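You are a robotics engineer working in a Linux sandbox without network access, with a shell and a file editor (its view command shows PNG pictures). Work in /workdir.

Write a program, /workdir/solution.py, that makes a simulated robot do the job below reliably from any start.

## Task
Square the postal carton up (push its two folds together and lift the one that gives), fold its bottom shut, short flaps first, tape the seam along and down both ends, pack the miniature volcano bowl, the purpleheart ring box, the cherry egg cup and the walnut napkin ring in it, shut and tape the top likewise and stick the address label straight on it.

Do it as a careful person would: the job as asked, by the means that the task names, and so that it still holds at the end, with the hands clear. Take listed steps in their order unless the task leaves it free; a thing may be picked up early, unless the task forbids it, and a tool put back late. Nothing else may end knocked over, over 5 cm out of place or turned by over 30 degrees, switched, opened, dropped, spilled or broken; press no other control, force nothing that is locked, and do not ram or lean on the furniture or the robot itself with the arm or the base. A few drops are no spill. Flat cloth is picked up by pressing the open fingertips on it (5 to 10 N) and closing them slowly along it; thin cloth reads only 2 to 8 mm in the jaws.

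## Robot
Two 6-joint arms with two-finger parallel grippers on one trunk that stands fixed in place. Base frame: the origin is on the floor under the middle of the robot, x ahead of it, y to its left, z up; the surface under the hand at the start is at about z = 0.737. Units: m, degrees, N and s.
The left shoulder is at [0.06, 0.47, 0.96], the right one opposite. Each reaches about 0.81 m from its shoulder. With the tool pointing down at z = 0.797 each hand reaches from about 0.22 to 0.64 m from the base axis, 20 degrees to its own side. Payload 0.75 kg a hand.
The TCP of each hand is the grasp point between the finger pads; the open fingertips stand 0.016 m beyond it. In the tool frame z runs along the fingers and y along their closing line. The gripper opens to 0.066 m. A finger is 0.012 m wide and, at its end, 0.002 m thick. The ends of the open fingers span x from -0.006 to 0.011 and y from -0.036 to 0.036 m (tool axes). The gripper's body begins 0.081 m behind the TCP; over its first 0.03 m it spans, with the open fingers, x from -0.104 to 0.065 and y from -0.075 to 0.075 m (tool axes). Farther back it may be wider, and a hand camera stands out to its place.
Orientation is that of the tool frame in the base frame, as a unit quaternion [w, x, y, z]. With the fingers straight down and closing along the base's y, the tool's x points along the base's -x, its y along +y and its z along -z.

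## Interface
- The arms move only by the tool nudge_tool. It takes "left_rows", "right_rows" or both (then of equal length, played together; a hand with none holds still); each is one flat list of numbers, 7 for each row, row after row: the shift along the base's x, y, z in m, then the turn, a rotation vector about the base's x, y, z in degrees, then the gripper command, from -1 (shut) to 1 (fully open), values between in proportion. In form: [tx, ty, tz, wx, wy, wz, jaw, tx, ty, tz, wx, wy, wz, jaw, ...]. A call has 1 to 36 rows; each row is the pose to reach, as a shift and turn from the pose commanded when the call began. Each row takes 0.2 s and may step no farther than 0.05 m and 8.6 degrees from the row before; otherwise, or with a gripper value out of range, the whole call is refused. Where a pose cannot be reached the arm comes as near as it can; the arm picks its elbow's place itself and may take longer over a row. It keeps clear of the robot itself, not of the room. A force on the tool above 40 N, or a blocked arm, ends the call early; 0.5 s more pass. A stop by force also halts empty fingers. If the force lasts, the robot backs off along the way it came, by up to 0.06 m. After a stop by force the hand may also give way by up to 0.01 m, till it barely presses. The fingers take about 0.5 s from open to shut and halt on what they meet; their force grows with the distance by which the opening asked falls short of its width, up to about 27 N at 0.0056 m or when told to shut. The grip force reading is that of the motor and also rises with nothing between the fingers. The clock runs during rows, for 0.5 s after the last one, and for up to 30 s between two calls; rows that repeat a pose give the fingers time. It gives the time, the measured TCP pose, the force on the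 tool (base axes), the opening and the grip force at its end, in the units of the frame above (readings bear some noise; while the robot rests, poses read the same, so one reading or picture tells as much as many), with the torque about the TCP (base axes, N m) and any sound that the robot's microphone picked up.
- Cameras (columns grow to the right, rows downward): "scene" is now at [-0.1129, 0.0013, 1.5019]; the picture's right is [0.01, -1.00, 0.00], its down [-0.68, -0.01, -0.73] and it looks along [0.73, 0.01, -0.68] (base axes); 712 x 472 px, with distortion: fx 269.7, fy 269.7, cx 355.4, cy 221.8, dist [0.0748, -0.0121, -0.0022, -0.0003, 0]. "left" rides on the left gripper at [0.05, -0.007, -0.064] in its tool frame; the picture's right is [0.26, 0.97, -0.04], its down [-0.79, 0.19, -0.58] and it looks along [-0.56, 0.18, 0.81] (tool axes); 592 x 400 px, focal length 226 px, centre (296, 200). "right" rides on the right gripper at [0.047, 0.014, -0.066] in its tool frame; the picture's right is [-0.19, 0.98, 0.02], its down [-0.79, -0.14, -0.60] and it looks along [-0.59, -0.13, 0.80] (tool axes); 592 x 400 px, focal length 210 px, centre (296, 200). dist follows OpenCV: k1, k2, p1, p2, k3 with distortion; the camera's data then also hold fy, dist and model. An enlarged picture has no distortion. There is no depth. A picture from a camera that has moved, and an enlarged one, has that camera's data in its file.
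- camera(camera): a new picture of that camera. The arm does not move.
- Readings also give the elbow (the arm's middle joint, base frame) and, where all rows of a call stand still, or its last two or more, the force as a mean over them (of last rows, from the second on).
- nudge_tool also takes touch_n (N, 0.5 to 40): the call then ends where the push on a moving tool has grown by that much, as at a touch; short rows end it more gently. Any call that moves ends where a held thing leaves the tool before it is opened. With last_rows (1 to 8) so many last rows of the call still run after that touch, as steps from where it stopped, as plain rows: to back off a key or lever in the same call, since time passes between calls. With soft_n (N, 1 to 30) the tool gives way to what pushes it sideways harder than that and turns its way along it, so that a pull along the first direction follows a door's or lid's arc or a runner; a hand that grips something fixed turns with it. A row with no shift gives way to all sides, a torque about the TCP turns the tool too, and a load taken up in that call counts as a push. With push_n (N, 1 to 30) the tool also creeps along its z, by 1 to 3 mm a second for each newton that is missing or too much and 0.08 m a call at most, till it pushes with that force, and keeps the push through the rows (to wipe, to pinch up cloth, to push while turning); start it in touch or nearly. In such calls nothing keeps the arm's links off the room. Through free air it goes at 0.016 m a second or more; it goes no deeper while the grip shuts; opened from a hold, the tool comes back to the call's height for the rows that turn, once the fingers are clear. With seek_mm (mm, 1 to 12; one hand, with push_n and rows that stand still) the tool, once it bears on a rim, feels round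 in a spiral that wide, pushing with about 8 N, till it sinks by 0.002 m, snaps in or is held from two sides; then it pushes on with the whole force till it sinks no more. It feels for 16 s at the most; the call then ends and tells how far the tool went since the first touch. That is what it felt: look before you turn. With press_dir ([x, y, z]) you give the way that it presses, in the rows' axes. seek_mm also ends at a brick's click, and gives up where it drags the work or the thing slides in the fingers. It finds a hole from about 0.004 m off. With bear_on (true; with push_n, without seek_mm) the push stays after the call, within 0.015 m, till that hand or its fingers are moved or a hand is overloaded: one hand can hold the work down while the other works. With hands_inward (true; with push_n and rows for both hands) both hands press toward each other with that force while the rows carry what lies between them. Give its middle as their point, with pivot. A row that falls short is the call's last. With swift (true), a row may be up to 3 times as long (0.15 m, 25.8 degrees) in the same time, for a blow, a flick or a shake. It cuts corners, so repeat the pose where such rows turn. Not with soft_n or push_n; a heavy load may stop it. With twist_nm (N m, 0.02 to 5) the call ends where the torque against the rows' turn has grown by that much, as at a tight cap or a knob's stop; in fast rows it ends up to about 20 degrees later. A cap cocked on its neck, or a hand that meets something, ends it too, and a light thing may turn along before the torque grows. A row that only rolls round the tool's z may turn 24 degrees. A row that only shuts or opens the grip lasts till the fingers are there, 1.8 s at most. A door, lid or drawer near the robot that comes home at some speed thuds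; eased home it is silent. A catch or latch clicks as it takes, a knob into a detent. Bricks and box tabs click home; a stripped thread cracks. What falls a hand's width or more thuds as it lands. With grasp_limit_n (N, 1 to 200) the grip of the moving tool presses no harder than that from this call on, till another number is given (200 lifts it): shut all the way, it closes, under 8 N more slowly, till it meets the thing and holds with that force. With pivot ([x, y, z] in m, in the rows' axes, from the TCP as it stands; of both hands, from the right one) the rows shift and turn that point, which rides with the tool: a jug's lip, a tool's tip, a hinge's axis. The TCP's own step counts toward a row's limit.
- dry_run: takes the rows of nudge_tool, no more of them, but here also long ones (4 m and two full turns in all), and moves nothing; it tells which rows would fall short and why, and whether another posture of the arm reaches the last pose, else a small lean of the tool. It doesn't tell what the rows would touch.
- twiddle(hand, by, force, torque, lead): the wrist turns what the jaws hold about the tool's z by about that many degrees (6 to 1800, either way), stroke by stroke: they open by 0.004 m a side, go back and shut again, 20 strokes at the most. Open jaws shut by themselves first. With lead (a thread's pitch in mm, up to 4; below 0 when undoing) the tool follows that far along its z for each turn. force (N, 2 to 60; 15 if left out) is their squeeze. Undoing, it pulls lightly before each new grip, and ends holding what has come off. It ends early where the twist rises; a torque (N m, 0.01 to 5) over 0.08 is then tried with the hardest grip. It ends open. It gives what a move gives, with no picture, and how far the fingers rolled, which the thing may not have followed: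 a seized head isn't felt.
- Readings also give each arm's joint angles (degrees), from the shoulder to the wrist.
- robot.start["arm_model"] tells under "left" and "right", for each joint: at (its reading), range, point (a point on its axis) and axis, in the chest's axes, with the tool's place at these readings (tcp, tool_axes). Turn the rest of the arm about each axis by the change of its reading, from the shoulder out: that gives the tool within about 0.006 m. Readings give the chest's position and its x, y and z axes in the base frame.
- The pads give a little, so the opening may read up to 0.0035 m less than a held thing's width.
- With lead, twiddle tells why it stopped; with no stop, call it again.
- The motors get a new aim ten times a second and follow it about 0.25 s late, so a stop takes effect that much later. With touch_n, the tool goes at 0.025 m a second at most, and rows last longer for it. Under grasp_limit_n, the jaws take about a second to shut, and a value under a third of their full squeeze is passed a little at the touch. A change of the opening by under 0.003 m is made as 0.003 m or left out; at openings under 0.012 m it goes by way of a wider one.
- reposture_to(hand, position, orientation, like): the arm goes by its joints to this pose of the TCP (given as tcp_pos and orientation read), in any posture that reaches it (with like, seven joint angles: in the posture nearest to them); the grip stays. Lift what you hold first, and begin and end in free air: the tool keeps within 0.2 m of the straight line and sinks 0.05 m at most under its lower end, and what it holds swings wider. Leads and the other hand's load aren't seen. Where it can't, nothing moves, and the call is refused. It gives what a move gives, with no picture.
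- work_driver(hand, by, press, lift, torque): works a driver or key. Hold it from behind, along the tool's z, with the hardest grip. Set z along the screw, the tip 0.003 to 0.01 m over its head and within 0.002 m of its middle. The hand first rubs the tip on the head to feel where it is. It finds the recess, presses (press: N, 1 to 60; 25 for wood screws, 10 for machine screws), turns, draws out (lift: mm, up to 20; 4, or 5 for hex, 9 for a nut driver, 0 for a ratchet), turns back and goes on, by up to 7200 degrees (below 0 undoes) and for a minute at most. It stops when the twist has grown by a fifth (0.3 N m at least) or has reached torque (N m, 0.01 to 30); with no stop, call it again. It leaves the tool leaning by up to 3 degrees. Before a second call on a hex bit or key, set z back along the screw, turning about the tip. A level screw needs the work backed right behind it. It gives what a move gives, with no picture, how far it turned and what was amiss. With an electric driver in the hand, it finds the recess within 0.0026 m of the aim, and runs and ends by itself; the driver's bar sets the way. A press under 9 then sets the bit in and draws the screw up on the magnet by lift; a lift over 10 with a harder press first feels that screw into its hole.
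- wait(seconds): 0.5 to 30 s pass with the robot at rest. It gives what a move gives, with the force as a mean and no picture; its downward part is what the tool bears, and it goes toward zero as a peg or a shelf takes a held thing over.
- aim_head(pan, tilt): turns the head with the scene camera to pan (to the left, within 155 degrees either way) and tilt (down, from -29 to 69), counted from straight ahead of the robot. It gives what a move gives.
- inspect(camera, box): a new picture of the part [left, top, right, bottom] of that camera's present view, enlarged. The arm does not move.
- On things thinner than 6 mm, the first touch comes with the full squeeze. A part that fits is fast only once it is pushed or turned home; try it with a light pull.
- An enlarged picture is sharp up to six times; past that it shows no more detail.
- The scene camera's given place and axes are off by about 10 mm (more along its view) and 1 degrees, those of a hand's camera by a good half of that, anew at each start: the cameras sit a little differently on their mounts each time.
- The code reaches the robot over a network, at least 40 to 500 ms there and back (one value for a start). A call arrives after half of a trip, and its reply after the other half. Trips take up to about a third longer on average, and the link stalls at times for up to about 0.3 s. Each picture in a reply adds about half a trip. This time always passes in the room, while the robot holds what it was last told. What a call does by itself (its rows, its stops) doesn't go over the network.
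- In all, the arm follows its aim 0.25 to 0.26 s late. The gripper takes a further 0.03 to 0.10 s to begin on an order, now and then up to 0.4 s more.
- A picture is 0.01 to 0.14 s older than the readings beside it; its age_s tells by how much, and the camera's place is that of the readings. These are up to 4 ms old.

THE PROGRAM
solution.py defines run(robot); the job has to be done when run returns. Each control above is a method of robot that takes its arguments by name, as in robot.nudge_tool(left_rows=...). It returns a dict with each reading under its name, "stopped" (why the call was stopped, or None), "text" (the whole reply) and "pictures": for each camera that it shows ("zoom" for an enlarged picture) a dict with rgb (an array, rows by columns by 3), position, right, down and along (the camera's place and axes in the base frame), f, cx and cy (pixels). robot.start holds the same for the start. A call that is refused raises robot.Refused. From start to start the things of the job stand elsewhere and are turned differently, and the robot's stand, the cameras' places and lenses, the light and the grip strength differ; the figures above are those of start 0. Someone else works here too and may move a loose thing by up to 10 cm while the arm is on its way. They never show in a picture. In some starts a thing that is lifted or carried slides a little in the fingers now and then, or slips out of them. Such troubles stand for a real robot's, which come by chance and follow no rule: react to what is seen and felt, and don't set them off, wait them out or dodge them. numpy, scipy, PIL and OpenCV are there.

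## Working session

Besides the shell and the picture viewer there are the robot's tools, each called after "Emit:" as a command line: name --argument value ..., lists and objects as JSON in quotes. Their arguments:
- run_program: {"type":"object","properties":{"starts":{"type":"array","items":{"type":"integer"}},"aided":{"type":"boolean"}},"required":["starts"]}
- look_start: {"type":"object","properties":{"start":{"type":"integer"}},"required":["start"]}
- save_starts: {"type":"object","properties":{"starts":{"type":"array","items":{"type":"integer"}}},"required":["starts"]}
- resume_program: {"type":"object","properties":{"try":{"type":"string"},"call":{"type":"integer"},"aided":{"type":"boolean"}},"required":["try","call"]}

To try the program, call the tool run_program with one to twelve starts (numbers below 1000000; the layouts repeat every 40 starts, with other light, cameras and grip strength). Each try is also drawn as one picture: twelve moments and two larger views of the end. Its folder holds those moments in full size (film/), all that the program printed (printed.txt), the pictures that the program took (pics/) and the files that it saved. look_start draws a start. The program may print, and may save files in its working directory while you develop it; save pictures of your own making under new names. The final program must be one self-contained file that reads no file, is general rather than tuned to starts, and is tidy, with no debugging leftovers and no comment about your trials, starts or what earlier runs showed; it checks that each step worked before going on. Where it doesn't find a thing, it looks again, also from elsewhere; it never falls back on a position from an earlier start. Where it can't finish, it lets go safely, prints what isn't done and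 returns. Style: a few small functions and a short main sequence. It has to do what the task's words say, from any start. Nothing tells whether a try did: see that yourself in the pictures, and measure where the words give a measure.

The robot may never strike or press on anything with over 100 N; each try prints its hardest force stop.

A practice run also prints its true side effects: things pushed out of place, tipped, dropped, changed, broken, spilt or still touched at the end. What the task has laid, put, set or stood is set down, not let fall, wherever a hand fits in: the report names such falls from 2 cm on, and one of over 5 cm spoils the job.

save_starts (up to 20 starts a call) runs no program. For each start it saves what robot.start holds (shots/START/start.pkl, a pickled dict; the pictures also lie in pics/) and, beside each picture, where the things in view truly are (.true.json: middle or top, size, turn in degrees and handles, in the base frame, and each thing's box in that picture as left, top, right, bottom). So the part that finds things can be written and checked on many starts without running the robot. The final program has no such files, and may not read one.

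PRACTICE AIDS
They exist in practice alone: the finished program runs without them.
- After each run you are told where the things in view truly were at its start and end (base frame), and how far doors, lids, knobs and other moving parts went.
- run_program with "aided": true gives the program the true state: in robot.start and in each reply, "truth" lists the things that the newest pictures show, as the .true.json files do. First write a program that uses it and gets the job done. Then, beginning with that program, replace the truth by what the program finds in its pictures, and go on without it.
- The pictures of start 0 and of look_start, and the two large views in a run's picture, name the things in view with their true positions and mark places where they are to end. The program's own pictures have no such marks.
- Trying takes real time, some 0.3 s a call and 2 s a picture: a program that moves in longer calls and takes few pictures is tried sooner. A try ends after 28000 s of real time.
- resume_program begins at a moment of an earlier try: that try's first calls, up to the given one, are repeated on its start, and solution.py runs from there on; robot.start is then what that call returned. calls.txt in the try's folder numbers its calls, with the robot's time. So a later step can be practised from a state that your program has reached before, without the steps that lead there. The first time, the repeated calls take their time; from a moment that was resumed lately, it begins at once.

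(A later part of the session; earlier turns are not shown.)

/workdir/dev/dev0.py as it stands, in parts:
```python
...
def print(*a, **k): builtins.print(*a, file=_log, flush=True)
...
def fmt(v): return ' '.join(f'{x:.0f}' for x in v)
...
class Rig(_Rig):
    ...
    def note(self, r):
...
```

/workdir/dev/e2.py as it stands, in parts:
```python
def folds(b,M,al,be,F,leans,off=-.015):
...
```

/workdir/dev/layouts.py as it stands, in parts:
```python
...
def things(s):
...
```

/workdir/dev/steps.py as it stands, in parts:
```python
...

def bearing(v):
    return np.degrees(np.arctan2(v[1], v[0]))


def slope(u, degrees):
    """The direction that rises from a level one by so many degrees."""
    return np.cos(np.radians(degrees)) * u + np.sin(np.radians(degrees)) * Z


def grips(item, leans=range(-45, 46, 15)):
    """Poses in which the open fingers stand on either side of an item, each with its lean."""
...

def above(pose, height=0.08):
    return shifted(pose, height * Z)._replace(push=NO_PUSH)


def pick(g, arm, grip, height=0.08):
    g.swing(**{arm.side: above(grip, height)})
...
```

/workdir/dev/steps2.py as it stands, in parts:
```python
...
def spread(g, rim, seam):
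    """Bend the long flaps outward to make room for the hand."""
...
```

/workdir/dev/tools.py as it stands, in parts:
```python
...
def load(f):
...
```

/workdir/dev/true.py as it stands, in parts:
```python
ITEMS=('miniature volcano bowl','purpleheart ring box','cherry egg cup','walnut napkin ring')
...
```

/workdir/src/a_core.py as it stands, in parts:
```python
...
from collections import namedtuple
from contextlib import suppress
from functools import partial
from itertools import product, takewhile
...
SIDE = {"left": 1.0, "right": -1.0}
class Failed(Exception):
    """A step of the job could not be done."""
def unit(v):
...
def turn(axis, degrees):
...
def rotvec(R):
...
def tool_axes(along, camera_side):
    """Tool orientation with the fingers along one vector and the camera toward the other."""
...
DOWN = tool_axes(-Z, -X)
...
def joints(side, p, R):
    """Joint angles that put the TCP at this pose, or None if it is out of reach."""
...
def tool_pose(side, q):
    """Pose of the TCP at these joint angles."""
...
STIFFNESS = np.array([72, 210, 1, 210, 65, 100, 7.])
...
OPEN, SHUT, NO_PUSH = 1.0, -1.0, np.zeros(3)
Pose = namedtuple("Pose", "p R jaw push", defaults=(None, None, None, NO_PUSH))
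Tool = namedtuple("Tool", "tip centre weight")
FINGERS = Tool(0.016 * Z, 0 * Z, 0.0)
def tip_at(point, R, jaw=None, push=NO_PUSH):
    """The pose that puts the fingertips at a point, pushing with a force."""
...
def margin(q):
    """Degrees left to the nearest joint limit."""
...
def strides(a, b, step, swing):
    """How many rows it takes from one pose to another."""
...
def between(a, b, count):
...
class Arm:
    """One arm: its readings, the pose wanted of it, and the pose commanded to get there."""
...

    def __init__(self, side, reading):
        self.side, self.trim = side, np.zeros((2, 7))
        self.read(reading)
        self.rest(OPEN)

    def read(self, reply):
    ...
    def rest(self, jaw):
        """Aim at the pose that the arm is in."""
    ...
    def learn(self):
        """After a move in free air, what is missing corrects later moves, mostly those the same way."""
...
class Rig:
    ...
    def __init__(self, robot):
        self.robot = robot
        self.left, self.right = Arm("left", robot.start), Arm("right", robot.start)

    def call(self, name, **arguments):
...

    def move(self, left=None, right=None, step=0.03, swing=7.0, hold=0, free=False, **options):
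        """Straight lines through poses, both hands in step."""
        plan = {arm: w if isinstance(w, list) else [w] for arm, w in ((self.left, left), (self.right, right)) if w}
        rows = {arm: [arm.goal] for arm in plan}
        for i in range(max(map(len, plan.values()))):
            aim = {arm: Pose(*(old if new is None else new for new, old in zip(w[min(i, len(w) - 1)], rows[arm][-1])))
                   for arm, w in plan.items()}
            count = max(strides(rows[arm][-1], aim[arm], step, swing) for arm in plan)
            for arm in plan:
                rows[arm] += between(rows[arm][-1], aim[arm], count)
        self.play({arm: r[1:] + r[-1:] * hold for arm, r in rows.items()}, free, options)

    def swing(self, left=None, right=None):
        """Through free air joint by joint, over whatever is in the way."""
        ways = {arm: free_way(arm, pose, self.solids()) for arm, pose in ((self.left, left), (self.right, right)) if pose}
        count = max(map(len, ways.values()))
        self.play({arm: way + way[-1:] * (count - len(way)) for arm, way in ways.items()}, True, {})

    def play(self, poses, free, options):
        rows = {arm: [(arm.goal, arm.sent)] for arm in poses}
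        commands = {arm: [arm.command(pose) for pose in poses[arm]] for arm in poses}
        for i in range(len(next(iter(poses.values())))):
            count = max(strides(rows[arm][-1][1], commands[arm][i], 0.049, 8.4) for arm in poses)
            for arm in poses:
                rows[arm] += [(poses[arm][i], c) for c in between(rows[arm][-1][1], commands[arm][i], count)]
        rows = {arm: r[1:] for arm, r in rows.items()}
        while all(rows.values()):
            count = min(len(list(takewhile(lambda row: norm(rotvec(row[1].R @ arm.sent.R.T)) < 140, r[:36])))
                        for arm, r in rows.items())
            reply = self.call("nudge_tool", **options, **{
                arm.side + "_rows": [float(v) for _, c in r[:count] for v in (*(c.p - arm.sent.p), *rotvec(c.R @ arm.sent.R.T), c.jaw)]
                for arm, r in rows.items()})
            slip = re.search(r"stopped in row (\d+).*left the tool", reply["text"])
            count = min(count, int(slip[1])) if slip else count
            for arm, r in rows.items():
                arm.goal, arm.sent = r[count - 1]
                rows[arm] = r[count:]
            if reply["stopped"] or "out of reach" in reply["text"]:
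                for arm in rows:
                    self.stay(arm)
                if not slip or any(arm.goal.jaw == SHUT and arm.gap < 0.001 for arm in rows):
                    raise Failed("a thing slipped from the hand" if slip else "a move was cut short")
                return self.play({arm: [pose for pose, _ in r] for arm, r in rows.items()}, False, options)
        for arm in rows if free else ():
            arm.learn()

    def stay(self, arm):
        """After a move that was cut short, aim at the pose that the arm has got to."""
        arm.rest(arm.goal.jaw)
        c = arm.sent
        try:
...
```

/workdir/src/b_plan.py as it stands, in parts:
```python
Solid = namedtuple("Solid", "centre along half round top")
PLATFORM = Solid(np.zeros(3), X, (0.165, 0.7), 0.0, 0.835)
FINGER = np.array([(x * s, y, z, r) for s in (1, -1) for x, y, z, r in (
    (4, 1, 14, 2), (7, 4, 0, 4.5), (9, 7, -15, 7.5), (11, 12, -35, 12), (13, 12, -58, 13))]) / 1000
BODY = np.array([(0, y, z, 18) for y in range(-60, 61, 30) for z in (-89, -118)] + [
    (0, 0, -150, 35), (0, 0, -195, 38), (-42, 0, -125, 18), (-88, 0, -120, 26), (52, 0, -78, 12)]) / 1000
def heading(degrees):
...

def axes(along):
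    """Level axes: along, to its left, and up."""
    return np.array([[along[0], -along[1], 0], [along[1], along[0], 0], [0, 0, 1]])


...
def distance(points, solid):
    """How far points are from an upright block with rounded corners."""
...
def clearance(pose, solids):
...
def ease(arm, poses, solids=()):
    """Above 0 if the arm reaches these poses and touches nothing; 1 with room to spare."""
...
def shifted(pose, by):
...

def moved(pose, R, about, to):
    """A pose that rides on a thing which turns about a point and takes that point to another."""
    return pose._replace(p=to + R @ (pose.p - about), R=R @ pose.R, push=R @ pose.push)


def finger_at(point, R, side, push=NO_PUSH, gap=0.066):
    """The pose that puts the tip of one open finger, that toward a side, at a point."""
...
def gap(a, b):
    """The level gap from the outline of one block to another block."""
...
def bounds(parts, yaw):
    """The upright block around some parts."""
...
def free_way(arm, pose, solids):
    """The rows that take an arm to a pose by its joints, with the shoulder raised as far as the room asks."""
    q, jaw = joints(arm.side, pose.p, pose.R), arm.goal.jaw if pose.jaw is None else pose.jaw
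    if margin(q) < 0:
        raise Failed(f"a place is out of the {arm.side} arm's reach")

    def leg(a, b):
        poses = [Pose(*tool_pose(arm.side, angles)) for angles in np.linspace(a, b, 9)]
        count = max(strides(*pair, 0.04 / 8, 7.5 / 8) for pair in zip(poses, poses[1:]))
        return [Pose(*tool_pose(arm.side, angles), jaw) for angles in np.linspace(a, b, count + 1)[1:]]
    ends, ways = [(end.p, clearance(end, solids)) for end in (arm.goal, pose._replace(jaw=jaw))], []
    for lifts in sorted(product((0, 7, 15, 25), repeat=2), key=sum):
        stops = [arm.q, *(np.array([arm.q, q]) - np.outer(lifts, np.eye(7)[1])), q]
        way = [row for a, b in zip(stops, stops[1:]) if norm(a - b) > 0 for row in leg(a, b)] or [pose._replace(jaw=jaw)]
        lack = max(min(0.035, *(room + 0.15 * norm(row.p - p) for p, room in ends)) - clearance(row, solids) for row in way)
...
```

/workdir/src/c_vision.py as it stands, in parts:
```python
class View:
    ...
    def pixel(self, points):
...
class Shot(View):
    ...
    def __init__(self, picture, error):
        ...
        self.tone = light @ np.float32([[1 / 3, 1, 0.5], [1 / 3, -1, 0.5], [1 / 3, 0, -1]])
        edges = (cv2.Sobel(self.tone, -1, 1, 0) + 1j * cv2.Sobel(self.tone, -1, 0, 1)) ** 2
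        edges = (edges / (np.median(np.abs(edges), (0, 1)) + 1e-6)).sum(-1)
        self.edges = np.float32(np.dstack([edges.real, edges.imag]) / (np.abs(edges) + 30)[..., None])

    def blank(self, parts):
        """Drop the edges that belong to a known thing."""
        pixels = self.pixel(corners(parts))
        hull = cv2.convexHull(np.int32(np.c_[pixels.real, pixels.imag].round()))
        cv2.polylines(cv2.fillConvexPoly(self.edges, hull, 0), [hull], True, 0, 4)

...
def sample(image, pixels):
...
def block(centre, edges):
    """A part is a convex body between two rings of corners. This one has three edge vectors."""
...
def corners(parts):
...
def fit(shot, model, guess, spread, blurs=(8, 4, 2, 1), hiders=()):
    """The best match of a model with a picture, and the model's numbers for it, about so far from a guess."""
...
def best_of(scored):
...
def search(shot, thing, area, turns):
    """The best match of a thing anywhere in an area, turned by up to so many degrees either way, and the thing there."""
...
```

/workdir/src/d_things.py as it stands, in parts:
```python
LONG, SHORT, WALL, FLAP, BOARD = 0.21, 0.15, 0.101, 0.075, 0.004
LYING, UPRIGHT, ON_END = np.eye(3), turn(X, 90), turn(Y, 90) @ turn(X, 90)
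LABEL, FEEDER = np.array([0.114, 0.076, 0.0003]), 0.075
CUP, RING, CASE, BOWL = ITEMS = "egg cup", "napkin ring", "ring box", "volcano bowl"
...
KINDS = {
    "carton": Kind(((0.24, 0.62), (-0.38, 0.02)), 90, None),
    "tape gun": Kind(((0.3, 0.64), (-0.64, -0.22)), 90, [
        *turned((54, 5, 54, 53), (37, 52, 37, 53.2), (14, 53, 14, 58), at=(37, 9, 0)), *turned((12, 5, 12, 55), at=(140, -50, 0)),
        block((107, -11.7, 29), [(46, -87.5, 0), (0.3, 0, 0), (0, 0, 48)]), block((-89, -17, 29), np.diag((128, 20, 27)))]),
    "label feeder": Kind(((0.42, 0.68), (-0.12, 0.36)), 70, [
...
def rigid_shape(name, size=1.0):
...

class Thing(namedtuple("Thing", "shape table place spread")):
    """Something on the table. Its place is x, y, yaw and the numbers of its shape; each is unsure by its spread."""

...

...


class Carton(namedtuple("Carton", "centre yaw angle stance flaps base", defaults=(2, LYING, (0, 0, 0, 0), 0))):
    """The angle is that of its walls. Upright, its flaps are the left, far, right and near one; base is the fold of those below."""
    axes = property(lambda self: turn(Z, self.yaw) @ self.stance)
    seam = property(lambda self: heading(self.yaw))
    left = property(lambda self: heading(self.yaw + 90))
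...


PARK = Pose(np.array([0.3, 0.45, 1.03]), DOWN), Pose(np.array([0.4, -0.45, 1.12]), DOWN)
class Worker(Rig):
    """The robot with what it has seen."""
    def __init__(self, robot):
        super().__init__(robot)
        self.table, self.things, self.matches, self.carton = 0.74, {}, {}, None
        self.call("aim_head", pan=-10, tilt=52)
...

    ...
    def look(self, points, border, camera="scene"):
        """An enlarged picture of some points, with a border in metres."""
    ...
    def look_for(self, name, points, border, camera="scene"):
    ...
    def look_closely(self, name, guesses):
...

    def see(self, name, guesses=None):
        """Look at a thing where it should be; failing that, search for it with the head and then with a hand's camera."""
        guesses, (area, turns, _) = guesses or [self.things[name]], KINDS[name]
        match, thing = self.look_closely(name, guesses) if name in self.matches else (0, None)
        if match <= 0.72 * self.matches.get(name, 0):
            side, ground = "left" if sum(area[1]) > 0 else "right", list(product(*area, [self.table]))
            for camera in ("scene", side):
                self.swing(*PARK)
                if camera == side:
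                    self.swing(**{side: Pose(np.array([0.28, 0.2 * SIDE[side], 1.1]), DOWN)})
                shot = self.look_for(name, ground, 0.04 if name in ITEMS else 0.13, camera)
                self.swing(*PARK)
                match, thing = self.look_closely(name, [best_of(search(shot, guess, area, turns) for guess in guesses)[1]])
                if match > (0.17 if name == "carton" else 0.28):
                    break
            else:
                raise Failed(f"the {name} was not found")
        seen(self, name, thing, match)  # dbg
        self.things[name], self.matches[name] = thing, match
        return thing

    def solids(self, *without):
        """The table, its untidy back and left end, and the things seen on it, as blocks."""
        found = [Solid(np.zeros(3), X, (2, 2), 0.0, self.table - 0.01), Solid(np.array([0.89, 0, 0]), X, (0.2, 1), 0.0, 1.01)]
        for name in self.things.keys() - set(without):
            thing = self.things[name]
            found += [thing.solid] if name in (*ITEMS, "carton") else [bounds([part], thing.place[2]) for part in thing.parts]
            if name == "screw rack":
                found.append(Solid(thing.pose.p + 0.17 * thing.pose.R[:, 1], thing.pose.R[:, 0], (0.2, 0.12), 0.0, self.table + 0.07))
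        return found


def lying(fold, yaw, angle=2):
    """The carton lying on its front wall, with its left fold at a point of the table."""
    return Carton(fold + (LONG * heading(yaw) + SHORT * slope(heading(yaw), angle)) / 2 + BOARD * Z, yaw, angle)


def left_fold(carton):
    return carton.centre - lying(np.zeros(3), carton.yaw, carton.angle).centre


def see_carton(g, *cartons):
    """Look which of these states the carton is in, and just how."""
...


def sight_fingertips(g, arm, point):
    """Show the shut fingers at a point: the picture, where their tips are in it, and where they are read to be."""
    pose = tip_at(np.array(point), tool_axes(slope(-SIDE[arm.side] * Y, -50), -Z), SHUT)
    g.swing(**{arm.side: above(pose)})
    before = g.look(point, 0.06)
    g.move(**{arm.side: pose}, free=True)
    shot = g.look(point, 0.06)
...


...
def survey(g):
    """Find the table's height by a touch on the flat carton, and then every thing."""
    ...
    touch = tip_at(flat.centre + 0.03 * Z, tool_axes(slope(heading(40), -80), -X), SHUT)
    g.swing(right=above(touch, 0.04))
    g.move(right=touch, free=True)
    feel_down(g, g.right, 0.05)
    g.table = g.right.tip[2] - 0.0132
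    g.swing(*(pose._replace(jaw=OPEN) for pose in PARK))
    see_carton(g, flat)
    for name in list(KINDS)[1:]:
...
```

```bash
cd /workdir && cat dev/t5.py dev/t6.py dev/vt.py dev/data.py dev/mk.sh; grep -v STATE runs/077_start23/log.txt | grep -E "roller|heard|held|label" | cut -c1-230 | tail -75
```

```text
from vt import *
import sys
e,T=CAMS[23]; rng=np.random.default_rng(1); ims=[]
def model(R,low):
    def m(x,y,yaw,a,*f):
        P=carton_parts(V(x,y,0),turn(Z,yaw)@R,a,[f if f else [0]*4,[low]*4]); return P+(T-corners(P)[:,2].min())*Z
    return m
UP=turn(X,90)
C=[('060',49,np.eye(3),0,()),('060',63,UP,0,(0,0,0,0)),('064',81,UP,0,(0,90,0,90)),('073',95,UP,0,(53,90,53,90)),('073',101,UP,0,(90,90,90,90)),('074',200,UP,0,(90,)*4),('074',208,turn(Y,90)@UP,90,()),('074',215,UP,90,(0,)*4),('077',227,UP,90,(-15,0,-15,0)),('077',341,UP,90,(-15,90,-15,90)),('077',349,UP,90,(53,90,53,90)),('077',354,UP,90,(90,)*4)]
for run,k,R,low,f in C[int(sys.argv[1])::2]:
    F,tr,r,n=shots(run+'_start23')[k]; sh=Shot(load(F),e); t=tr['postal carton']
    c=(V(*t['centre'])+V(*tr['back wall']['centre']))/2; yaw=t['yaw'] if k==49 else -18 if k==208 else (t['yaw']+90)%180-90; m=model(R,low)
    sp=V(.012,.012,5,4,*[6]*len(f)); g0=V(*c[:2],yaw,90,*f); out=[]; t0=time.time()
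    for i in range(6): out.append(fit(sh,m,g0+rng.normal(size=len(sp))*sp,sp))
    p,q=max(out,key=lambda o:o[1]); ims.append(crop(sh,m(*p),draw(sh,m(*p)),size=450))
    print(run,k,fmt((p[:2]-c[:2])*1000),fmt([p[2]-yaw,*p[3:]]),'Q',fmt([o[1] for o in out],2),'d',fmt([norm(o[0][:2]-p[:2])*1000 for o in out]),'a',fmt([abs(o[0][2:]-p[2:]).max() for o in out]),f'{(time.time()-t0)/6:.1f}s')
if sys.argv[1]=='0': tile(ims,3)
from vt import *
import sys,types
src=open('dev0.py').read(); exec(src[src.index('def gun_true'):])
e,T=CAMS[23]; ims=[]; G0=turn(Y,-48)@np.diag([1,-1,-1.]); G1=Rot.from_rotvec(np.radians([-4,-1,-2.5])).as_matrix()@G0; held=Frame(V(.142,.036,.136)-G1@ROLLER,G1)
run=sys.argv[1]; lo,hi={'073':(117,175),'077':(368,421)}[run]
for k,(F,tr,r,n) in shots(run+'_start23').items():
    if not lo<=k<=hi or 'tape gun' not in tr: continue
    a=Arm('right',r); sh=Shot(load(F),e); c,G=gun_true(types.SimpleNamespace(truth=tr,right=a),a.R@G0); true=c+G@(ROLLER-.029*Z)
    if 'postal carton' in tr:
        t=tr['postal carton']; u=heading((t['yaw']+90)%180-90); cen=V(*t['centre'])+.077*np.cross(Z,u)*(1 if run=='073' else -1)
    B=axes(-u); box=block(cen,*(axes(u)*(.218,.158,.105)).T)
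    def pose(*p):
        R=Rot.from_rotvec(np.radians(p[3:])).as_matrix()@a.R; return a.p+p[:3]+R@held.p,R@held.R
    m=lambda *p:gun_parts(*pose(*p)); t0=time.time()
    p,q=fit(sh,m,np.zeros(6),V(.003,.003,.003,4,4,4),hiders=[box]); P,R=pose(*p); P0,R0=pose(*0*p)
    print(k,'true',fmt((true-cen-.0525*Z)@B*1000),'| prior err',fmt((P0+R0@ROLLER-true)@B*1000),'| err',fmt((P+R@ROLLER-true)@B*1000),'| p',fmt(p[:3]@B*1000),',',fmt(p[3:]@B),f'q {q:.2f}')
    ims.append(crop(sh,m(*p)[:4],draw(sh,m(*p),hiders=[box]),size=360))
if run=='077': tile(ims[1::3]+ims[-2:-1],5)
import time,pickle,glob
from scipy.spatial import ConvexHull
from scipy.optimize import least_squares
exec(''.join(open(f'/workdir/dev/{f}.py').read() for f in('core','plan','steps','steps2','steps3','vision','models')))
from data import shots
from tools import load,save
np.set_printoptions(precision=4,suppress=True,linewidth=200)
def V(*a): return np.array(a,float)
def fmt(v,d=0): return ' '.join(f'{x:.{d}f}' for x in v)
def draw(shot,parts,k=2,hiders=(),im=None,sp=4):
    if im is None: im=cv2.resize(shot.rgb,None,fx=k,fy=k,interpolation=cv2.INTER_CUBIC)
    a,b,t=outline(parts,shot,sp,hiders); P=shot.pixel(np.concatenate(parts,None).reshape(-1,3))
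    for p in (P[a]+t*(P[b]-P[a])+.5+.5j)*k-.5-.5j: cv2.circle(im,(round(p.real),round(p.imag)),0 if k<2 else 1,(0,255,255),-1)
    return im
def crop(shot,parts,im,k=2,m=15,size=None):
    P=shot.pixel(np.concatenate(parts,None).reshape(-1,3))*k; c=V(P.real.min()+P.real.max(),P.imag.min()+P.imag.max())/2; h=max(np.ptp(P.real),np.ptp(P.imag))/2+m
    size=size or 300; s=size/2/h; return cv2.warpAffine(im,V([s,0,size/2-s*c[0]],[0,s,size/2-s*c[1]]),(size,size),flags=cv2.INTER_AREA)
def tile(ims,cols):
    ims=list(ims); ims+=[ims[0]*0]*(-len(ims)%cols); save(np.vstack([np.hstack(ims[i:i+cols]) for i in range(0,len(ims),cols)]))
N={'volcano bowl':'miniature volcano bowl','ring box':'purpleheart ring box','egg cup':'cherry egg cup','napkin ring':'walnut napkin ring'}
try: CAMS=pickle.load(open('/workdir/dev/cams.pkl','rb'))
except Exception: pass
def st78(s): return list(shots(f'078_start{s}').values()),pickle.load(open(f'/workdir/runs/078_start{s}/truth.pkl','rb')),*CAMS[s]
import pickle,glob,os,sys,numpy as np
from tools import load
def shots(run):
    """{picture number: (picture, truth dict, last readings, call number)}"""
    d=f'/workdir/runs/{run}'; f=open(d+'/calls.pkl','rb'); last=pickle.load(open(d+'/start.pkl','rb')); out=[]
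    n=pickle.load(open(d+'/states.pkl','rb'))[0]
    while True:
        try: name,kw,r=pickle.load(f)
        except EOFError: break
        last=dict(last,**r); n+=1
        if name=='inspect':
            t=r.get('truth') or []; t=t['things'] if isinstance(t,dict) else t
            out.append(({x['name'].replace('postal carton ','').replace('red tape','tape'):x for x in t},last,n))
    F=sorted(glob.glob(d+'/pics/*zoom.png'),key=lambda f:int(os.path.basename(f).split('_')[0]))
    F=F[len(F)-len(out):]
    return {int(os.path.basename(f).split('_')[0]):(f,*o) for f,o in zip(F,out)}
#!/bin/bash
cd /workdir/dev; cat "$@" > ../solution.py; python3 -m py_compile ../solution.py
  ! 287 ['stopped in row 11 (left hand): the held thing left the tool; the commanded pose is now the measured one']
held 141 36 137 -4 -1 -2
319 roller -146 1 -50 ang -9 0 0 box 392 -120 -19 90 85    miss -13 1 10 lag -5 -2 4 fix 13 -1 -10
321 roller -131 1 -64 ang -8 0 1 box 392 -120 -19 90 85    miss 2 1 -4 lag -3 -2 -1 fix 11 -2 -5
323 roller -132 -0 -58 ang -8 0 1 box 392 -120 -19 90 85    miss 1 -0 2 lag -1 -3 1 fix 10 -1 -7
  ! 324 ['heard: rip']
325 roller -120 -3 -63 ang -8 4 1 box 391 -120 -19 90 85    miss 1 -3 -3 lag 7 -4 -1 fix 17 2 -4
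  ! 326 ['heard: snap, rip']
327 roller -121 -0 -39 ang -10 3 0 box 390 -120 -19 90 85    miss 0 -0 3 lag 6 -5 2 fix 21 2 -6
  ! 328 ['heard: rip']
329 roller -119 0 -22 ang -11 3 0 box 390 -120 -19 90 85    miss 2 0 2 lag 4 -4 3 fix 24 1 -7
  ! 330 ['heard: rip']
331 roller -120 2 -6 ang -11 3 0 box 390 -120 -19 90 85    miss 1 2 0 lag 1 -4 3 fix 25 0 -8
334 roller -93 0 22 ang -11 1 1 box 391 -120 -19 90 85    miss 7 0 -2 lag -4 -3 1 fix 19 -0 -5
336 roller -99 -0 28 ang -11 1 1 box 391 -120 -19 90 85    miss 1 -0 4 lag -2 -3 5 fix 18 0 -9
  ! 337 ['heard: rip']
338 roller -103 -1 12 ang -11 1 0 box 391 -120 -19 90 90    miss -3 -1 0 lag -6 -5 5 fix 20 1 -4
  ! 339 ['heard: rip']
340 roller -64 -2 13 ang -7 3 1 box 391 -120 -19 90 90    miss 11 -2 1 lag 11 -6 2 fix 13 3 -3
  ! 341 ['heard: rip']
342 roller -45 -1 14 ang -7 3 1 box 391 -120 -19 90 90    miss 5 -1 2 lag 11 -5 0 fix 9 3 -3
  ! 343 ['heard: rip']
344 roller -25 -1 13 ang -7 3 0 box 391 -120 -19 90 90    miss -0 -1 1 lag 10 -5 -0 fix 10 4 -3
  ! 345 ['heard: rip']
346 roller 3 -0 13 ang -7 2 0 box 391 -120 -19 90 90    miss 3 -0 1 lag 10 -5 -0 fix 8 4 -3
349 roller -2 0 13 ang -8 2 0 box 391 -120 -19 90 90    miss -2 0 1 lag 9 -5 -0 fix 9 4 -4
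  ! 350 ['heard: rip, rip']
351 roller 38 -3 12 ang -9 4 -0 box 391 -120 -19 90 90    miss 4 -3 0 lag 12 -6 -1 fix 6 6 -4
  ! 352 ['heard: rip']
353 roller 72 -0 13 ang -9 4 -0 box 391 -120 -19 90 90    miss 4 -0 1 lag 12 -5 -0 fix 3 6 -4
  ! 354 ['heard: rip']
355 roller 105 0 13 ang -9 4 -0 box 391 -120 -19 90 90    miss 3 0 1 lag 13 -4 0 fix 1 6 -4
358 roller 134 22 -15 ang -63 -1 2 box 391 -120 -19 90 90    miss 1 22 -5 lag -3 1 3 fix 1 -16 1
360 roller 135 -1 -10 ang -63 -1 2 box 391 -120 -19 90 90    miss 2 -1 -0 lag -1 0 3 fix -1 -14 1
  ! 361 ['heard: rip']
362 roller 121 6 -19 ang -61 -0 3 box 391 -120 -19 90 90    miss 0 6 -9 lag -11 4 10 fix -13 -21 11
365 roller 122 -0 -16 ang -59 0 2 box 394 -121 -19 90 90    miss 1 -0 -6 lag -4 3 6 fix -17 -21 17
  ! 366 ['heard: rip']
367 roller 122 -0 -30 ang -57 1 -0 box 394 -121 -19 90 90    miss 1 -0 -4 lag 2 2 2 fix -15 -21 19
  ! 368 ['heard: rip']
369 roller 121 1 -44 ang -58 2 -0 box 394 -121 -19 90 90    miss 0 1 -1 lag 0 3 2 fix -15 -21 20
  ! 370 ['heard: snap, rip']
371 roller 122 1 -60 ang -58 1 -0 box 394 -121 -19 90 90    miss 1 1 -0 lag -0 3 3 fix -15 -22 20
  ! 372 ['heard: snap']
373 roller 124 0 -55 ang -40 4 1 box 394 -121 -19 90 90    miss 3 0 5 lag -7 4 2 fix -20 -22 17
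375 roller 129 -0 -52 ang -32 7 1 box 394 -121 -19 90 90    miss 8 -0 8 lag -1 0 4 fix -21 -22 11
377 roller 134 -2 -49 ang -25 8 2 box 394 -121 -19 90 90    miss 13 -2 11 lag 3 -7 8 fix -19 -20 3
396 label True {'centre': [0.56, 0.132, 0.821], 'yaw': -82.0, 'tilt': 0, 'foot_top_z': [0.821, 0.822]} feeder [0.585, 0.135] tip 493 120 822 F -4 5 3 gap 0.026
398 label True {'centre': [0.56, 0.132, 0.826], 'yaw': -82.0, 'tilt': 0, 'foot_top_z': [0.821, 0.832]} feeder [0.585, 0.135] tip 517 123 830 F -9 6 9 gap 0.0003
400 label True {'centre': [0.558, 0.135, 0.828], 'yaw': -83.0, 'tilt': 1, 'foot_top_z': [0.821, 0.834]} feeder [0.585, 0.135] tip 515 127 832 F 4 -4 -2 gap 0.0
402 label True {'centre': [0.55, 0.135, 0.837], 'yaw': -83.0, 'tilt': 16, 'foot_top_z': [0.821, 0.853]} feeder [0.585, 0.135] tip 508 127 849 F 4 -5 -4 gap 0.0
404 label True {'centre': [0.536, 0.134, 0.853], 'yaw': -83.0, 'tilt': 34, 'foot_top_z': [0.824, 0.883]} feeder [0.585, 0.135] tip 500 126 879 F 4 -5 -4 gap 0.0
406 label True {'centre': [0.524, 0.133, 0.895], 'yaw': -83.0, 'tilt': 34, 'foot_top_z': [0.866, 0.924]} feeder [0.585, 0.135] tip 488 125 921 F 2 -4 -3 gap 0.0
408 label True {'centre': [0.398, -0.089, 0.932], 'yaw': -110.0, 'tilt': 33, 'foot_top_z': [0.903, 0.96]} feeder [0.585, 0.135] tip 363 -78 955 F -2 7 0 gap 0.0
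410 label True {'centre': [0.401, -0.09, 0.872], 'yaw': -110.0, 'tilt': 24, 'foot_top_z': [0.851, 0.894]} feeder [0.585, 0.135] tip 362 -78 889 F 0 -2 0 gap 0.0
412 label True {'centre': [0.401, -0.094, 0.864], 'yaw': -111.0, 'tilt': 13, 'foot_top_z': [0.851, 0.877]} feeder [0.585, 0.135] tip 359 -80 871 F -2 6 2 gap 0.0
414 label True {'centre': [0.401, -0.097, 0.859], 'yaw': -111.0, 'tilt': 0, 'foot_top_z': [0.851, 0.868]} feeder [0.585, 0.135] tip 360 -82 862 F -2 6 2 gap 0.0
418 label True {'centre': [0.401, -0.097, 0.859], 'yaw': -111.0, 'tilt': 0, 'foot_top_z': [0.851, 0.868]} feeder [0.585, 0.135] tip 360 -82 862 F -2 6 3 gap 0.0
420 label True {'centre': [0.401, -0.097, 0.858], 'yaw': -111.0, 'tilt': 0, 'foot_top_z': [0.851, 0.866]} feeder [0.585, 0.135] tip 360 -82 862 F -2 4 -0 gap 0.006
422 label True {'centre': [0.399, -0.096, 0.852], 'yaw': -111.0, 'tilt': 0, 'foot_top_z': [0.85, 0.853]} feeder [0.585, 0.135] tip 325 -63 859 F 1 -6 -3 gap 0.006
425 label True {'centre': [0.322, -0.072, 0.852], 'yaw': -109.0, 'tilt': 0, 'foot_top_z': [0.85, 0.853]} feeder [0.585, 0.135] tip 343 54 930 F 2 -4 -2 gap 0.006
428 label True {'centre': [0.321, -0.072, 0.852], 'yaw': -109.0, 'tilt': 0, 'foot_top_z': [0.851, 0.853]} feeder [0.585, 0.135] tip 343 54 930 F 1 -4 -3 gap 0.006
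```

```bash
cd /workdir && ls runs/001*/pics runs/002*/pics 2>/dev/null | head -40; grep -h -o '"[a-z_ ]*goal[a-z_ ]*"[^}]*' shots/0/pics/*.true.json | head; python3 -c "
import json;d=json.load(open('shots/0/pics/000_scene.true.json'));print({k:v for k,v in d.items() if k!='things'})"
```

```text
runs/002_start1/pics:
000_left.json
000_left.png
000_right.json
000_right.png
000_scene.json
000_scene.png
{'time_s': 0.0}
```

```bash
cd /workdir && ls runs | head -12; for d in runs/00[1-6]*; do echo $d $(ls $d/pics | grep zoom.png | head -8 | tr '\n' ' '); done
```

```text
002_start1
003_start0
004_start0
005_start0
006_start0
007_start1
007_start11
007_start13
007_start15
007_start18
007_start2
007_start3
runs/002_start1
runs/003_start0 004_zoom.png 005_zoom.png 006_zoom.png 007_zoom.png 008_zoom.png
runs/004_start0 004_zoom.png 007_zoom.png 011_zoom.png 013_zoom.png 017_zoom.png 022_zoom.png
runs/005_start0 007_zoom.png 009_zoom.png 012_zoom.png 014_zoom.png
runs/006_start0 014_zoom.png 016_zoom.png 024_zoom.png
```

```bash
cd /workdir && dev/mont.py 3 470 runs/003_start0/pics/*zoom.png runs/077_start23/pics/$(ls runs/077_start23/pics | grep zoom.png | sort -V | tail -3 | head -1)
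```

```text
(no output)
```

View /workdir/pics/m.png

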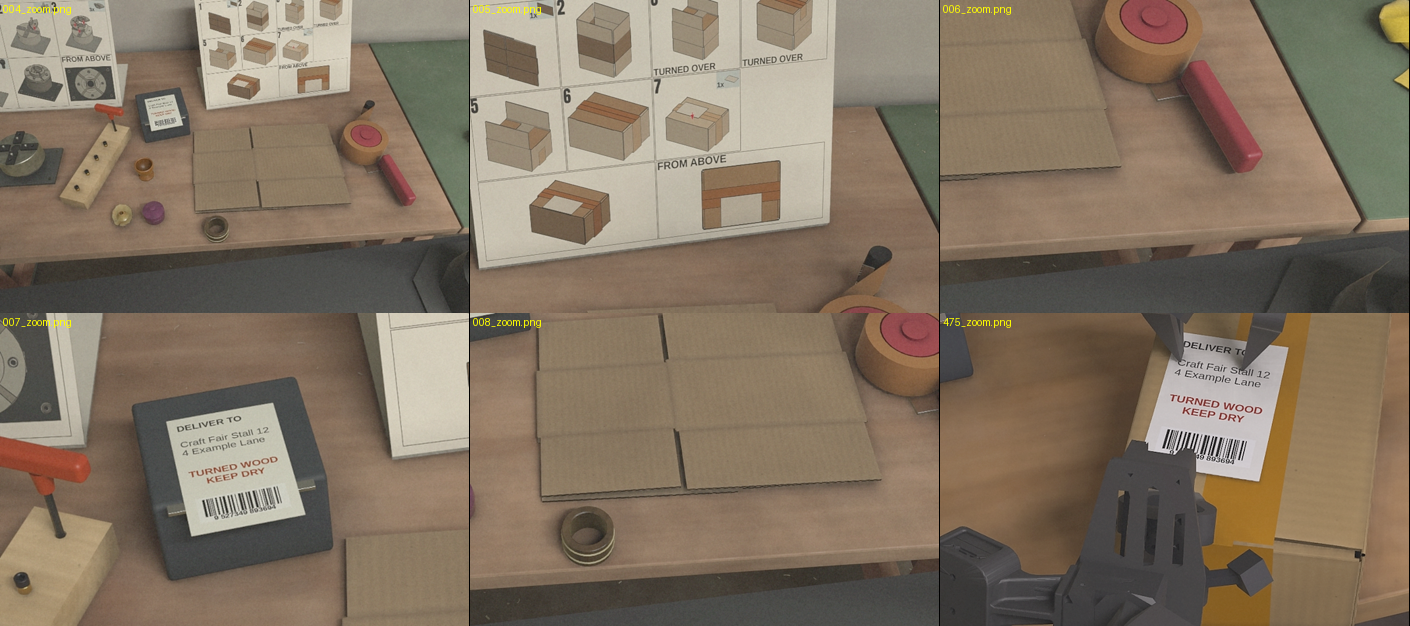

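```bash
cd /workdir/src && python3 - <<'E'
import re
def sub(f,a,b,n=1):
    s=open(f).read(); assert s.count(a)>=1,(f,a); open(f,'w').write(s.replace(a,b) if n==0 else s.replace(a,b,n))
f='a_core.py'
sub(f,"from contextlib import suppress\n","from contextlib import suppress\n")
sub(f,'''    def __init__(self, side, reading):
        self.side, self.trim = side, np.zeros((2, 7))
        self.read(reading)
        self.rest(OPEN)
''','''    def __init__(self, side, rig):
        self.side, self.rig, self.trim = side, rig, np.zeros((2, 7))
        self.read(rig.robot.start)
        self.rest(OPEN)

    def move(self, *poses, **options):
        self.rig.move(*({self: pose} for pose in poses), **options)

    def swing(self, pose):
        self.rig.swing(**{self.side: pose})
''')
sub(f,'Arm("left", robot.start), Arm("right", robot.start)','self.arms = Arm("left", self), Arm("right", self)')
a=open(f).read(); i=a.index('    def move(self, left=None'); j=a.index('    def swing(self, left')
open(f,'w').write(a[:i]+'''    def move(self, *stops, step=0.03, swing=7.0, hold=0, free=False, **options):
        """Straight lines through stops, each a pose for both hands or a dict with that of one."""
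        rows = {}
        for stop in stops:
            stop = stop if isinstance(stop, dict) else dict(zip(self.arms, stop))
            count = max(strides(rows.setdefault(arm, [arm.goal])[-1], pose, step, swing) for arm, pose in stop.items())
            for arm, pose in stop.items():
                rows[arm] += between(rows[arm][-1], pose, count)
        self.play({arm: r[1:] + r[-1:] * hold for arm, r in rows.items()}, free, options)

'''+a[j:])
sub(f,"for arm, pose in ((self.left, left), (self.right, right)) if pose}","for arm, pose in zip(self.arms, (left, right)) if pose}")
sub(f,'''        for arm in rows if free else ():
            arm.learn()
''','''        for arm in rows if free else ():
            if norm(arm.p - poses[arm][-1].p) > 0.022:
                log('  !! resync', arm.side, fmt(1000 * (arm.p - arm.goal.p)))  # dbg
                self.stay(arm)
                arm.move(poses[arm][-1])
            arm.learn()
''')
f='b_plan.py'
sub(f,"PLATFORM = Solid(np.zeros(3), X, (0.165, 0.7), 0.0, 0.835)\n","""PLATFORM = Solid(np.zeros(3), X, (0.165, 0.7), 0.0, 0.835)
TABLE = Solid(np.zeros(3), X, (2, 2), 0.0, 0.75)
TABLE_BACK = Solid(np.array([0.89, 0, 0]), X, (0.2, 1), 0.0, 1.01)
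""")
sub(f,'''def axes(along):''','''def bearing(v):
    return np.degrees(np.arctan2(v[1], v[0]))


def slope(u, degrees):
    """The direction that rises from a level one by so many degrees."""
    return np.cos(np.radians(degrees)) * u + np.sin(np.radians(degrees)) * Z


def axes(along):''')
sub(f,'''def moved(pose''','''def above(pose, height=0.08):
    return shifted(pose, height * Z)._replace(push=NO_PUSH)


def moved(pose''')
sub(f,"    q, jaw = joints(arm.side, pose.p, pose.R), arm.goal.jaw if pose.jaw is None else pose.jaw\n","    q, jaw, solids = joints(arm.side, pose.p, pose.R), arm.goal.jaw if pose.jaw is None else pose.jaw, [TABLE, *solids]\n")
open(f,'a').write('''

def feel_down(arm, depth=0.02):
    """Lower a hand bit by bit until it bears on something; gives how far it went."""
    before, start = arm.force[2], arm.goal.p[2]
    while arm.force[2] < max(before, 0) + 5 and arm.goal.p[2] > start - depth:
        arm.move(shifted(arm.goal, -0.0025 * Z))
    return start - arm.goal.p[2]
''')
f='d_things.py'
a=open(f).read()
i=a.index('class Thing('); j=a.index('class Carton(')
a=a[:i]+'''def placed(parts, pose):
    return [part @ pose.R.T + pose.p for part in parts]


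class Thing(namedtuple("Thing", "shape table place spread")):
    """Something on the table. Its place is x, y, yaw and the numbers of its shape; each is unsure by its spread."""

    def model(self, x, y, yaw, *own):
        return placed(self.shape(*own), Pose((x, y, self.table), turn(Z, yaw)))

    parts = property(lambda self: self.model(*self.place))
    solid = property(lambda self: bounds(self.parts, self.place[2]))
    pose = property(lambda self: Pose(np.array([*self.place[:2], self.table]), turn(Z, self.place[2])))


'''+a[j:]
a=a.replace('''    seam = property(lambda self: heading(self.yaw))''','''    upright = property(lambda self: self.stance[2, 1] > 0.5)
    seam = property(lambda self: heading(self.yaw))''')
a=a.replace("self.table, self.things, self.matches, self.carton = 0.74, {}, {}, None","self.table, self.things, self.matches, self.carton, self.hoped, self.attempt = 0.74, {}, {}, None, [], 0")
i=a.index('    def see(self'); j=a.index('def lying(')
a=a[:i]+'''    def see(self, name, guesses=None):
        """Look at a thing where it should be; failing that, search for it with the head and then with a hand's camera."""
        guesses, (area, turns, _) = guesses or [self.things[name]], KINDS[name]
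        known, best = guesses if name in self.matches else [], self.matches.get(name, 0)
        match, thing = self.look_closely(name, known) if known else (0, None)
        if match <= 0.72 * best:
            log('  search', name, f'{match:.2f} {best:.2f}')  # dbg
            side, ground, best = "left" if sum(area[1]) > 0 else "right", list(product(*area, [self.table])), 0
            for camera in ("scene", side):
                self.swing(*PARK)
                if camera == side:
                    self.swing(**{side: Pose(np.array([0.28, 0.2 * SIDE[side], 1.1]), DOWN)})
                shot = self.look_for(name, ground, 0.04 if name in ITEMS else 0.13, camera)
                self.swing(*PARK)
                match, thing = self.look_closely(name, [*known, best_of(search(shot, guess, area, turns) for guess in guesses)[1]])
                if match > (0.17 if name == "carton" else 0.28):
                    break
            else:
                raise Failed(f"the {name} was not found")
        seen(self, name, thing, match)  # dbg
        self.things[name], self.matches[name] = thing, max(match, best)
        return thing

    def approach(self, name, left=None, right=None):
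        """Take the hands near a thing and see that it is still there."""
        before = corners(self.things[name].parts)
        self.swing(left, right)
        shifts = corners(self.see(name).parts) - before
        if norm(shifts.mean(0)) > 0.007 or name not in ITEMS and np.abs(shifts).max() > 0.015:
            raise Failed(f"the {name} was moved")
        self.swing(left, right)

    def solids(self, *without):
        """The things seen on the table, and its crowded back and left end, as blocks."""
        found = [TABLE_BACK]
        for name, thing in self.things.items():
            if name not in without:
                found += [thing.solid] if name in (*ITEMS, "carton") else [bounds([part], thing.place[2]) for part in thing.parts]
            if name == "screw rack":
                found.append(Solid(thing.pose.p + 0.17 * thing.pose.R[:, 1], thing.pose.R[:, 0], (0.2, 0.12), 0.0, self.table + 0.07))
        return found


'''+a[j:]
i=a.index('def see_carton('); j=a.index('def sight_fingertips(')
a=a[:i]+'''def as_carton(thing):
    (stance, base), (yaw, angle, *flaps) = thing.shape.args, thing.place[2:]
    return Carton(corners(thing.parts[::3]).mean(0), yaw, max(angle, 1), stance, flaps, base)


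def as_thing(carton, table):
    return Thing(partial(carton_shape, carton.stance, carton.base), table, (*carton.centre[:2], carton.yaw, carton.angle, *carton.flaps),
                 (0.012, 0.012, 5, min(5, carton.angle / 3), *4 * [6 if carton.upright else 0.01]))


def see_carton(g, *cartons):
    """Look which of these states the carton is in, and just how."""
    g.swing(*PARK)
    g.carton = as_carton(g.see("carton", [as_thing(carton, g.table) for carton in cartons]))
    return g.carton


'''+a[j:]
a=a.replace("g.swing(**{arm.side: above(pose)})","arm.swing(above(pose))").replace("g.move(**{arm.side: pose}, free=True)","arm.move(pose, free=True)")
a=a.replace("""    g.swing(right=above(touch, 0.04))
    g.move(right=touch, free=True)
    feel_down(g, g.right, 0.05)
    g.table = g.right.tip[2] - 0.0132
    g.swing(*(pose._replace(jaw=OPEN) for pose in PARK))
""","""    g.right.swing(above(touch, 0.04))
    g.right.move(touch, free=True)
    feel_down(g.right, 0.05)
    g.table = g.right.tip[2] - 0.0132
    g.right.move(above(touch, 0.04))
    g.swing(*(pose._replace(jaw=OPEN) for pose in PARK))
""")
a+='''    g.gun_home = g.things["tape gun"].pose
'''
open(f,'w').write(a)
# swing: nothing to do when already there
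sub('a_core.py','''        ways = {arm: free_way(arm, pose, self.solids()) for arm, pose in zip(self.arms, (left, right)) if pose}
        count = max(map(len, ways.values()))
        self.play({arm: way + way[-1:] * (count - len(way)) for arm, way in ways.items()}, True, {})
''','''        ways = {arm: free_way(arm, pose, self.solids()) for arm, pose in zip(self.arms, (left, right))
                if pose and (strides(pose, arm.goal, 0.001, 1) > 1 or pose.jaw not in (None, arm.goal.jaw))}
        if ways:
            count = max(map(len, ways.values()))
            self.play({arm: way + way[-1:] * (count - len(way)) for arm, way in ways.items()}, True, {})
''')
E
cat > e_items.py <<'E'


SLOTS = {BOWL: (-0.038, 1), CASE: (-0.028, -1), CUP: (0.028, 1), RING: (0.036, -1)}
PACKING_LEAN, PACKING_YAW = -20, 65


def grips(item, lean):
    """Poses in which the open fingers stand on either side of an item."""
    yaws = range(0, 360, 15) if item.half[0] < 0.002 else (-15, 0, 15, 165, 180, 195)
    point = item.centre + (item.top - item.centre[2] - 0.008) * 0.42 * Z
    return [tip_at(point, turn(Z, bearing(item.along) + yaw) @ turn(Y, lean) @ DOWN, OPEN) for yaw in yaws]


def check_grip(arm, name, width):
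    if arm.gap < width:
        raise Failed(f"the {name} is not in the hand")


def pick(g, arm, name, grip, height):
    g.approach(name, **{arm.side: above(grip, height)})
    arm.move(above(grip, 0.045), free=True)
    arm.move(grip, grip._replace(jaw=SHUT), step=0.012, hold=3, grasp_limit_n=15)
    note(g, 'grip', name)  # dbg
    check_grip(arm, name, 0.025)
    arm.move(above(arm.goal, height), step=0.018)
    check_grip(arm, name, 0.025)


def put(arm, name, pose, height):
    """Set an item down, open the fingers just clear of it and go up."""
    arm.swing(above(pose, height)._replace(jaw=SHUT))
    arm.move(above(pose, 0.4 * height)._replace(jaw=SHUT), step=0.02, free=True)
    arm.move(pose._replace(jaw=SHUT), step=0.01)
    note(arm.rig, 'put', name)  # dbg
    check_grip(arm, name, 0.025)
    arm.move(pose._replace(jaw=min(OPEN, (arm.gap + 0.012) / 0.033 - 1)), hold=3, grasp_limit_n=200)
    arm.move(above(arm.goal, height), step=0.018)


def free_spots(g, solids):
    """Spots on the table, each with a mark that is 0 if it looks bare and has room around it, and less otherwise."""
    spots = np.array(list(product(np.arange(0.3, 0.51, 0.02), np.arange(-0.04, 0.31, 0.02), [g.table])))
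    shot, disc = g.look(spots, 0.05), np.array([r * heading(a) for r in (0.015, 0.03) for a in range(0, 360, 15)])
    edges = sample(norm(cv2.GaussianBlur(shot.edges, (0, 0), 4), axis=-1), shot.pixel(spots[:, None] + disc)).max(1)
    room = np.min([distance(spots, solid._replace(top=9)) for solid in solids], 0)
    return zip(np.minimum(0, (room - 0.045) / 0.02) + np.minimum(0, 0.15 - edges) * 3, spots)


def shift_item(g, name, worth):
    """Take an item to the free spot that is worth most, turned as the right hand needs it for packing."""
    thing, solids = g.things[name], g.solids(name)
    item = thing.solid
    spots = sorted((mark + worth(item._replace(centre=spot)), *spot) for mark, spot in free_spots(g, solids) if mark > -1.5)[-5:]

    def room(arm, pose):
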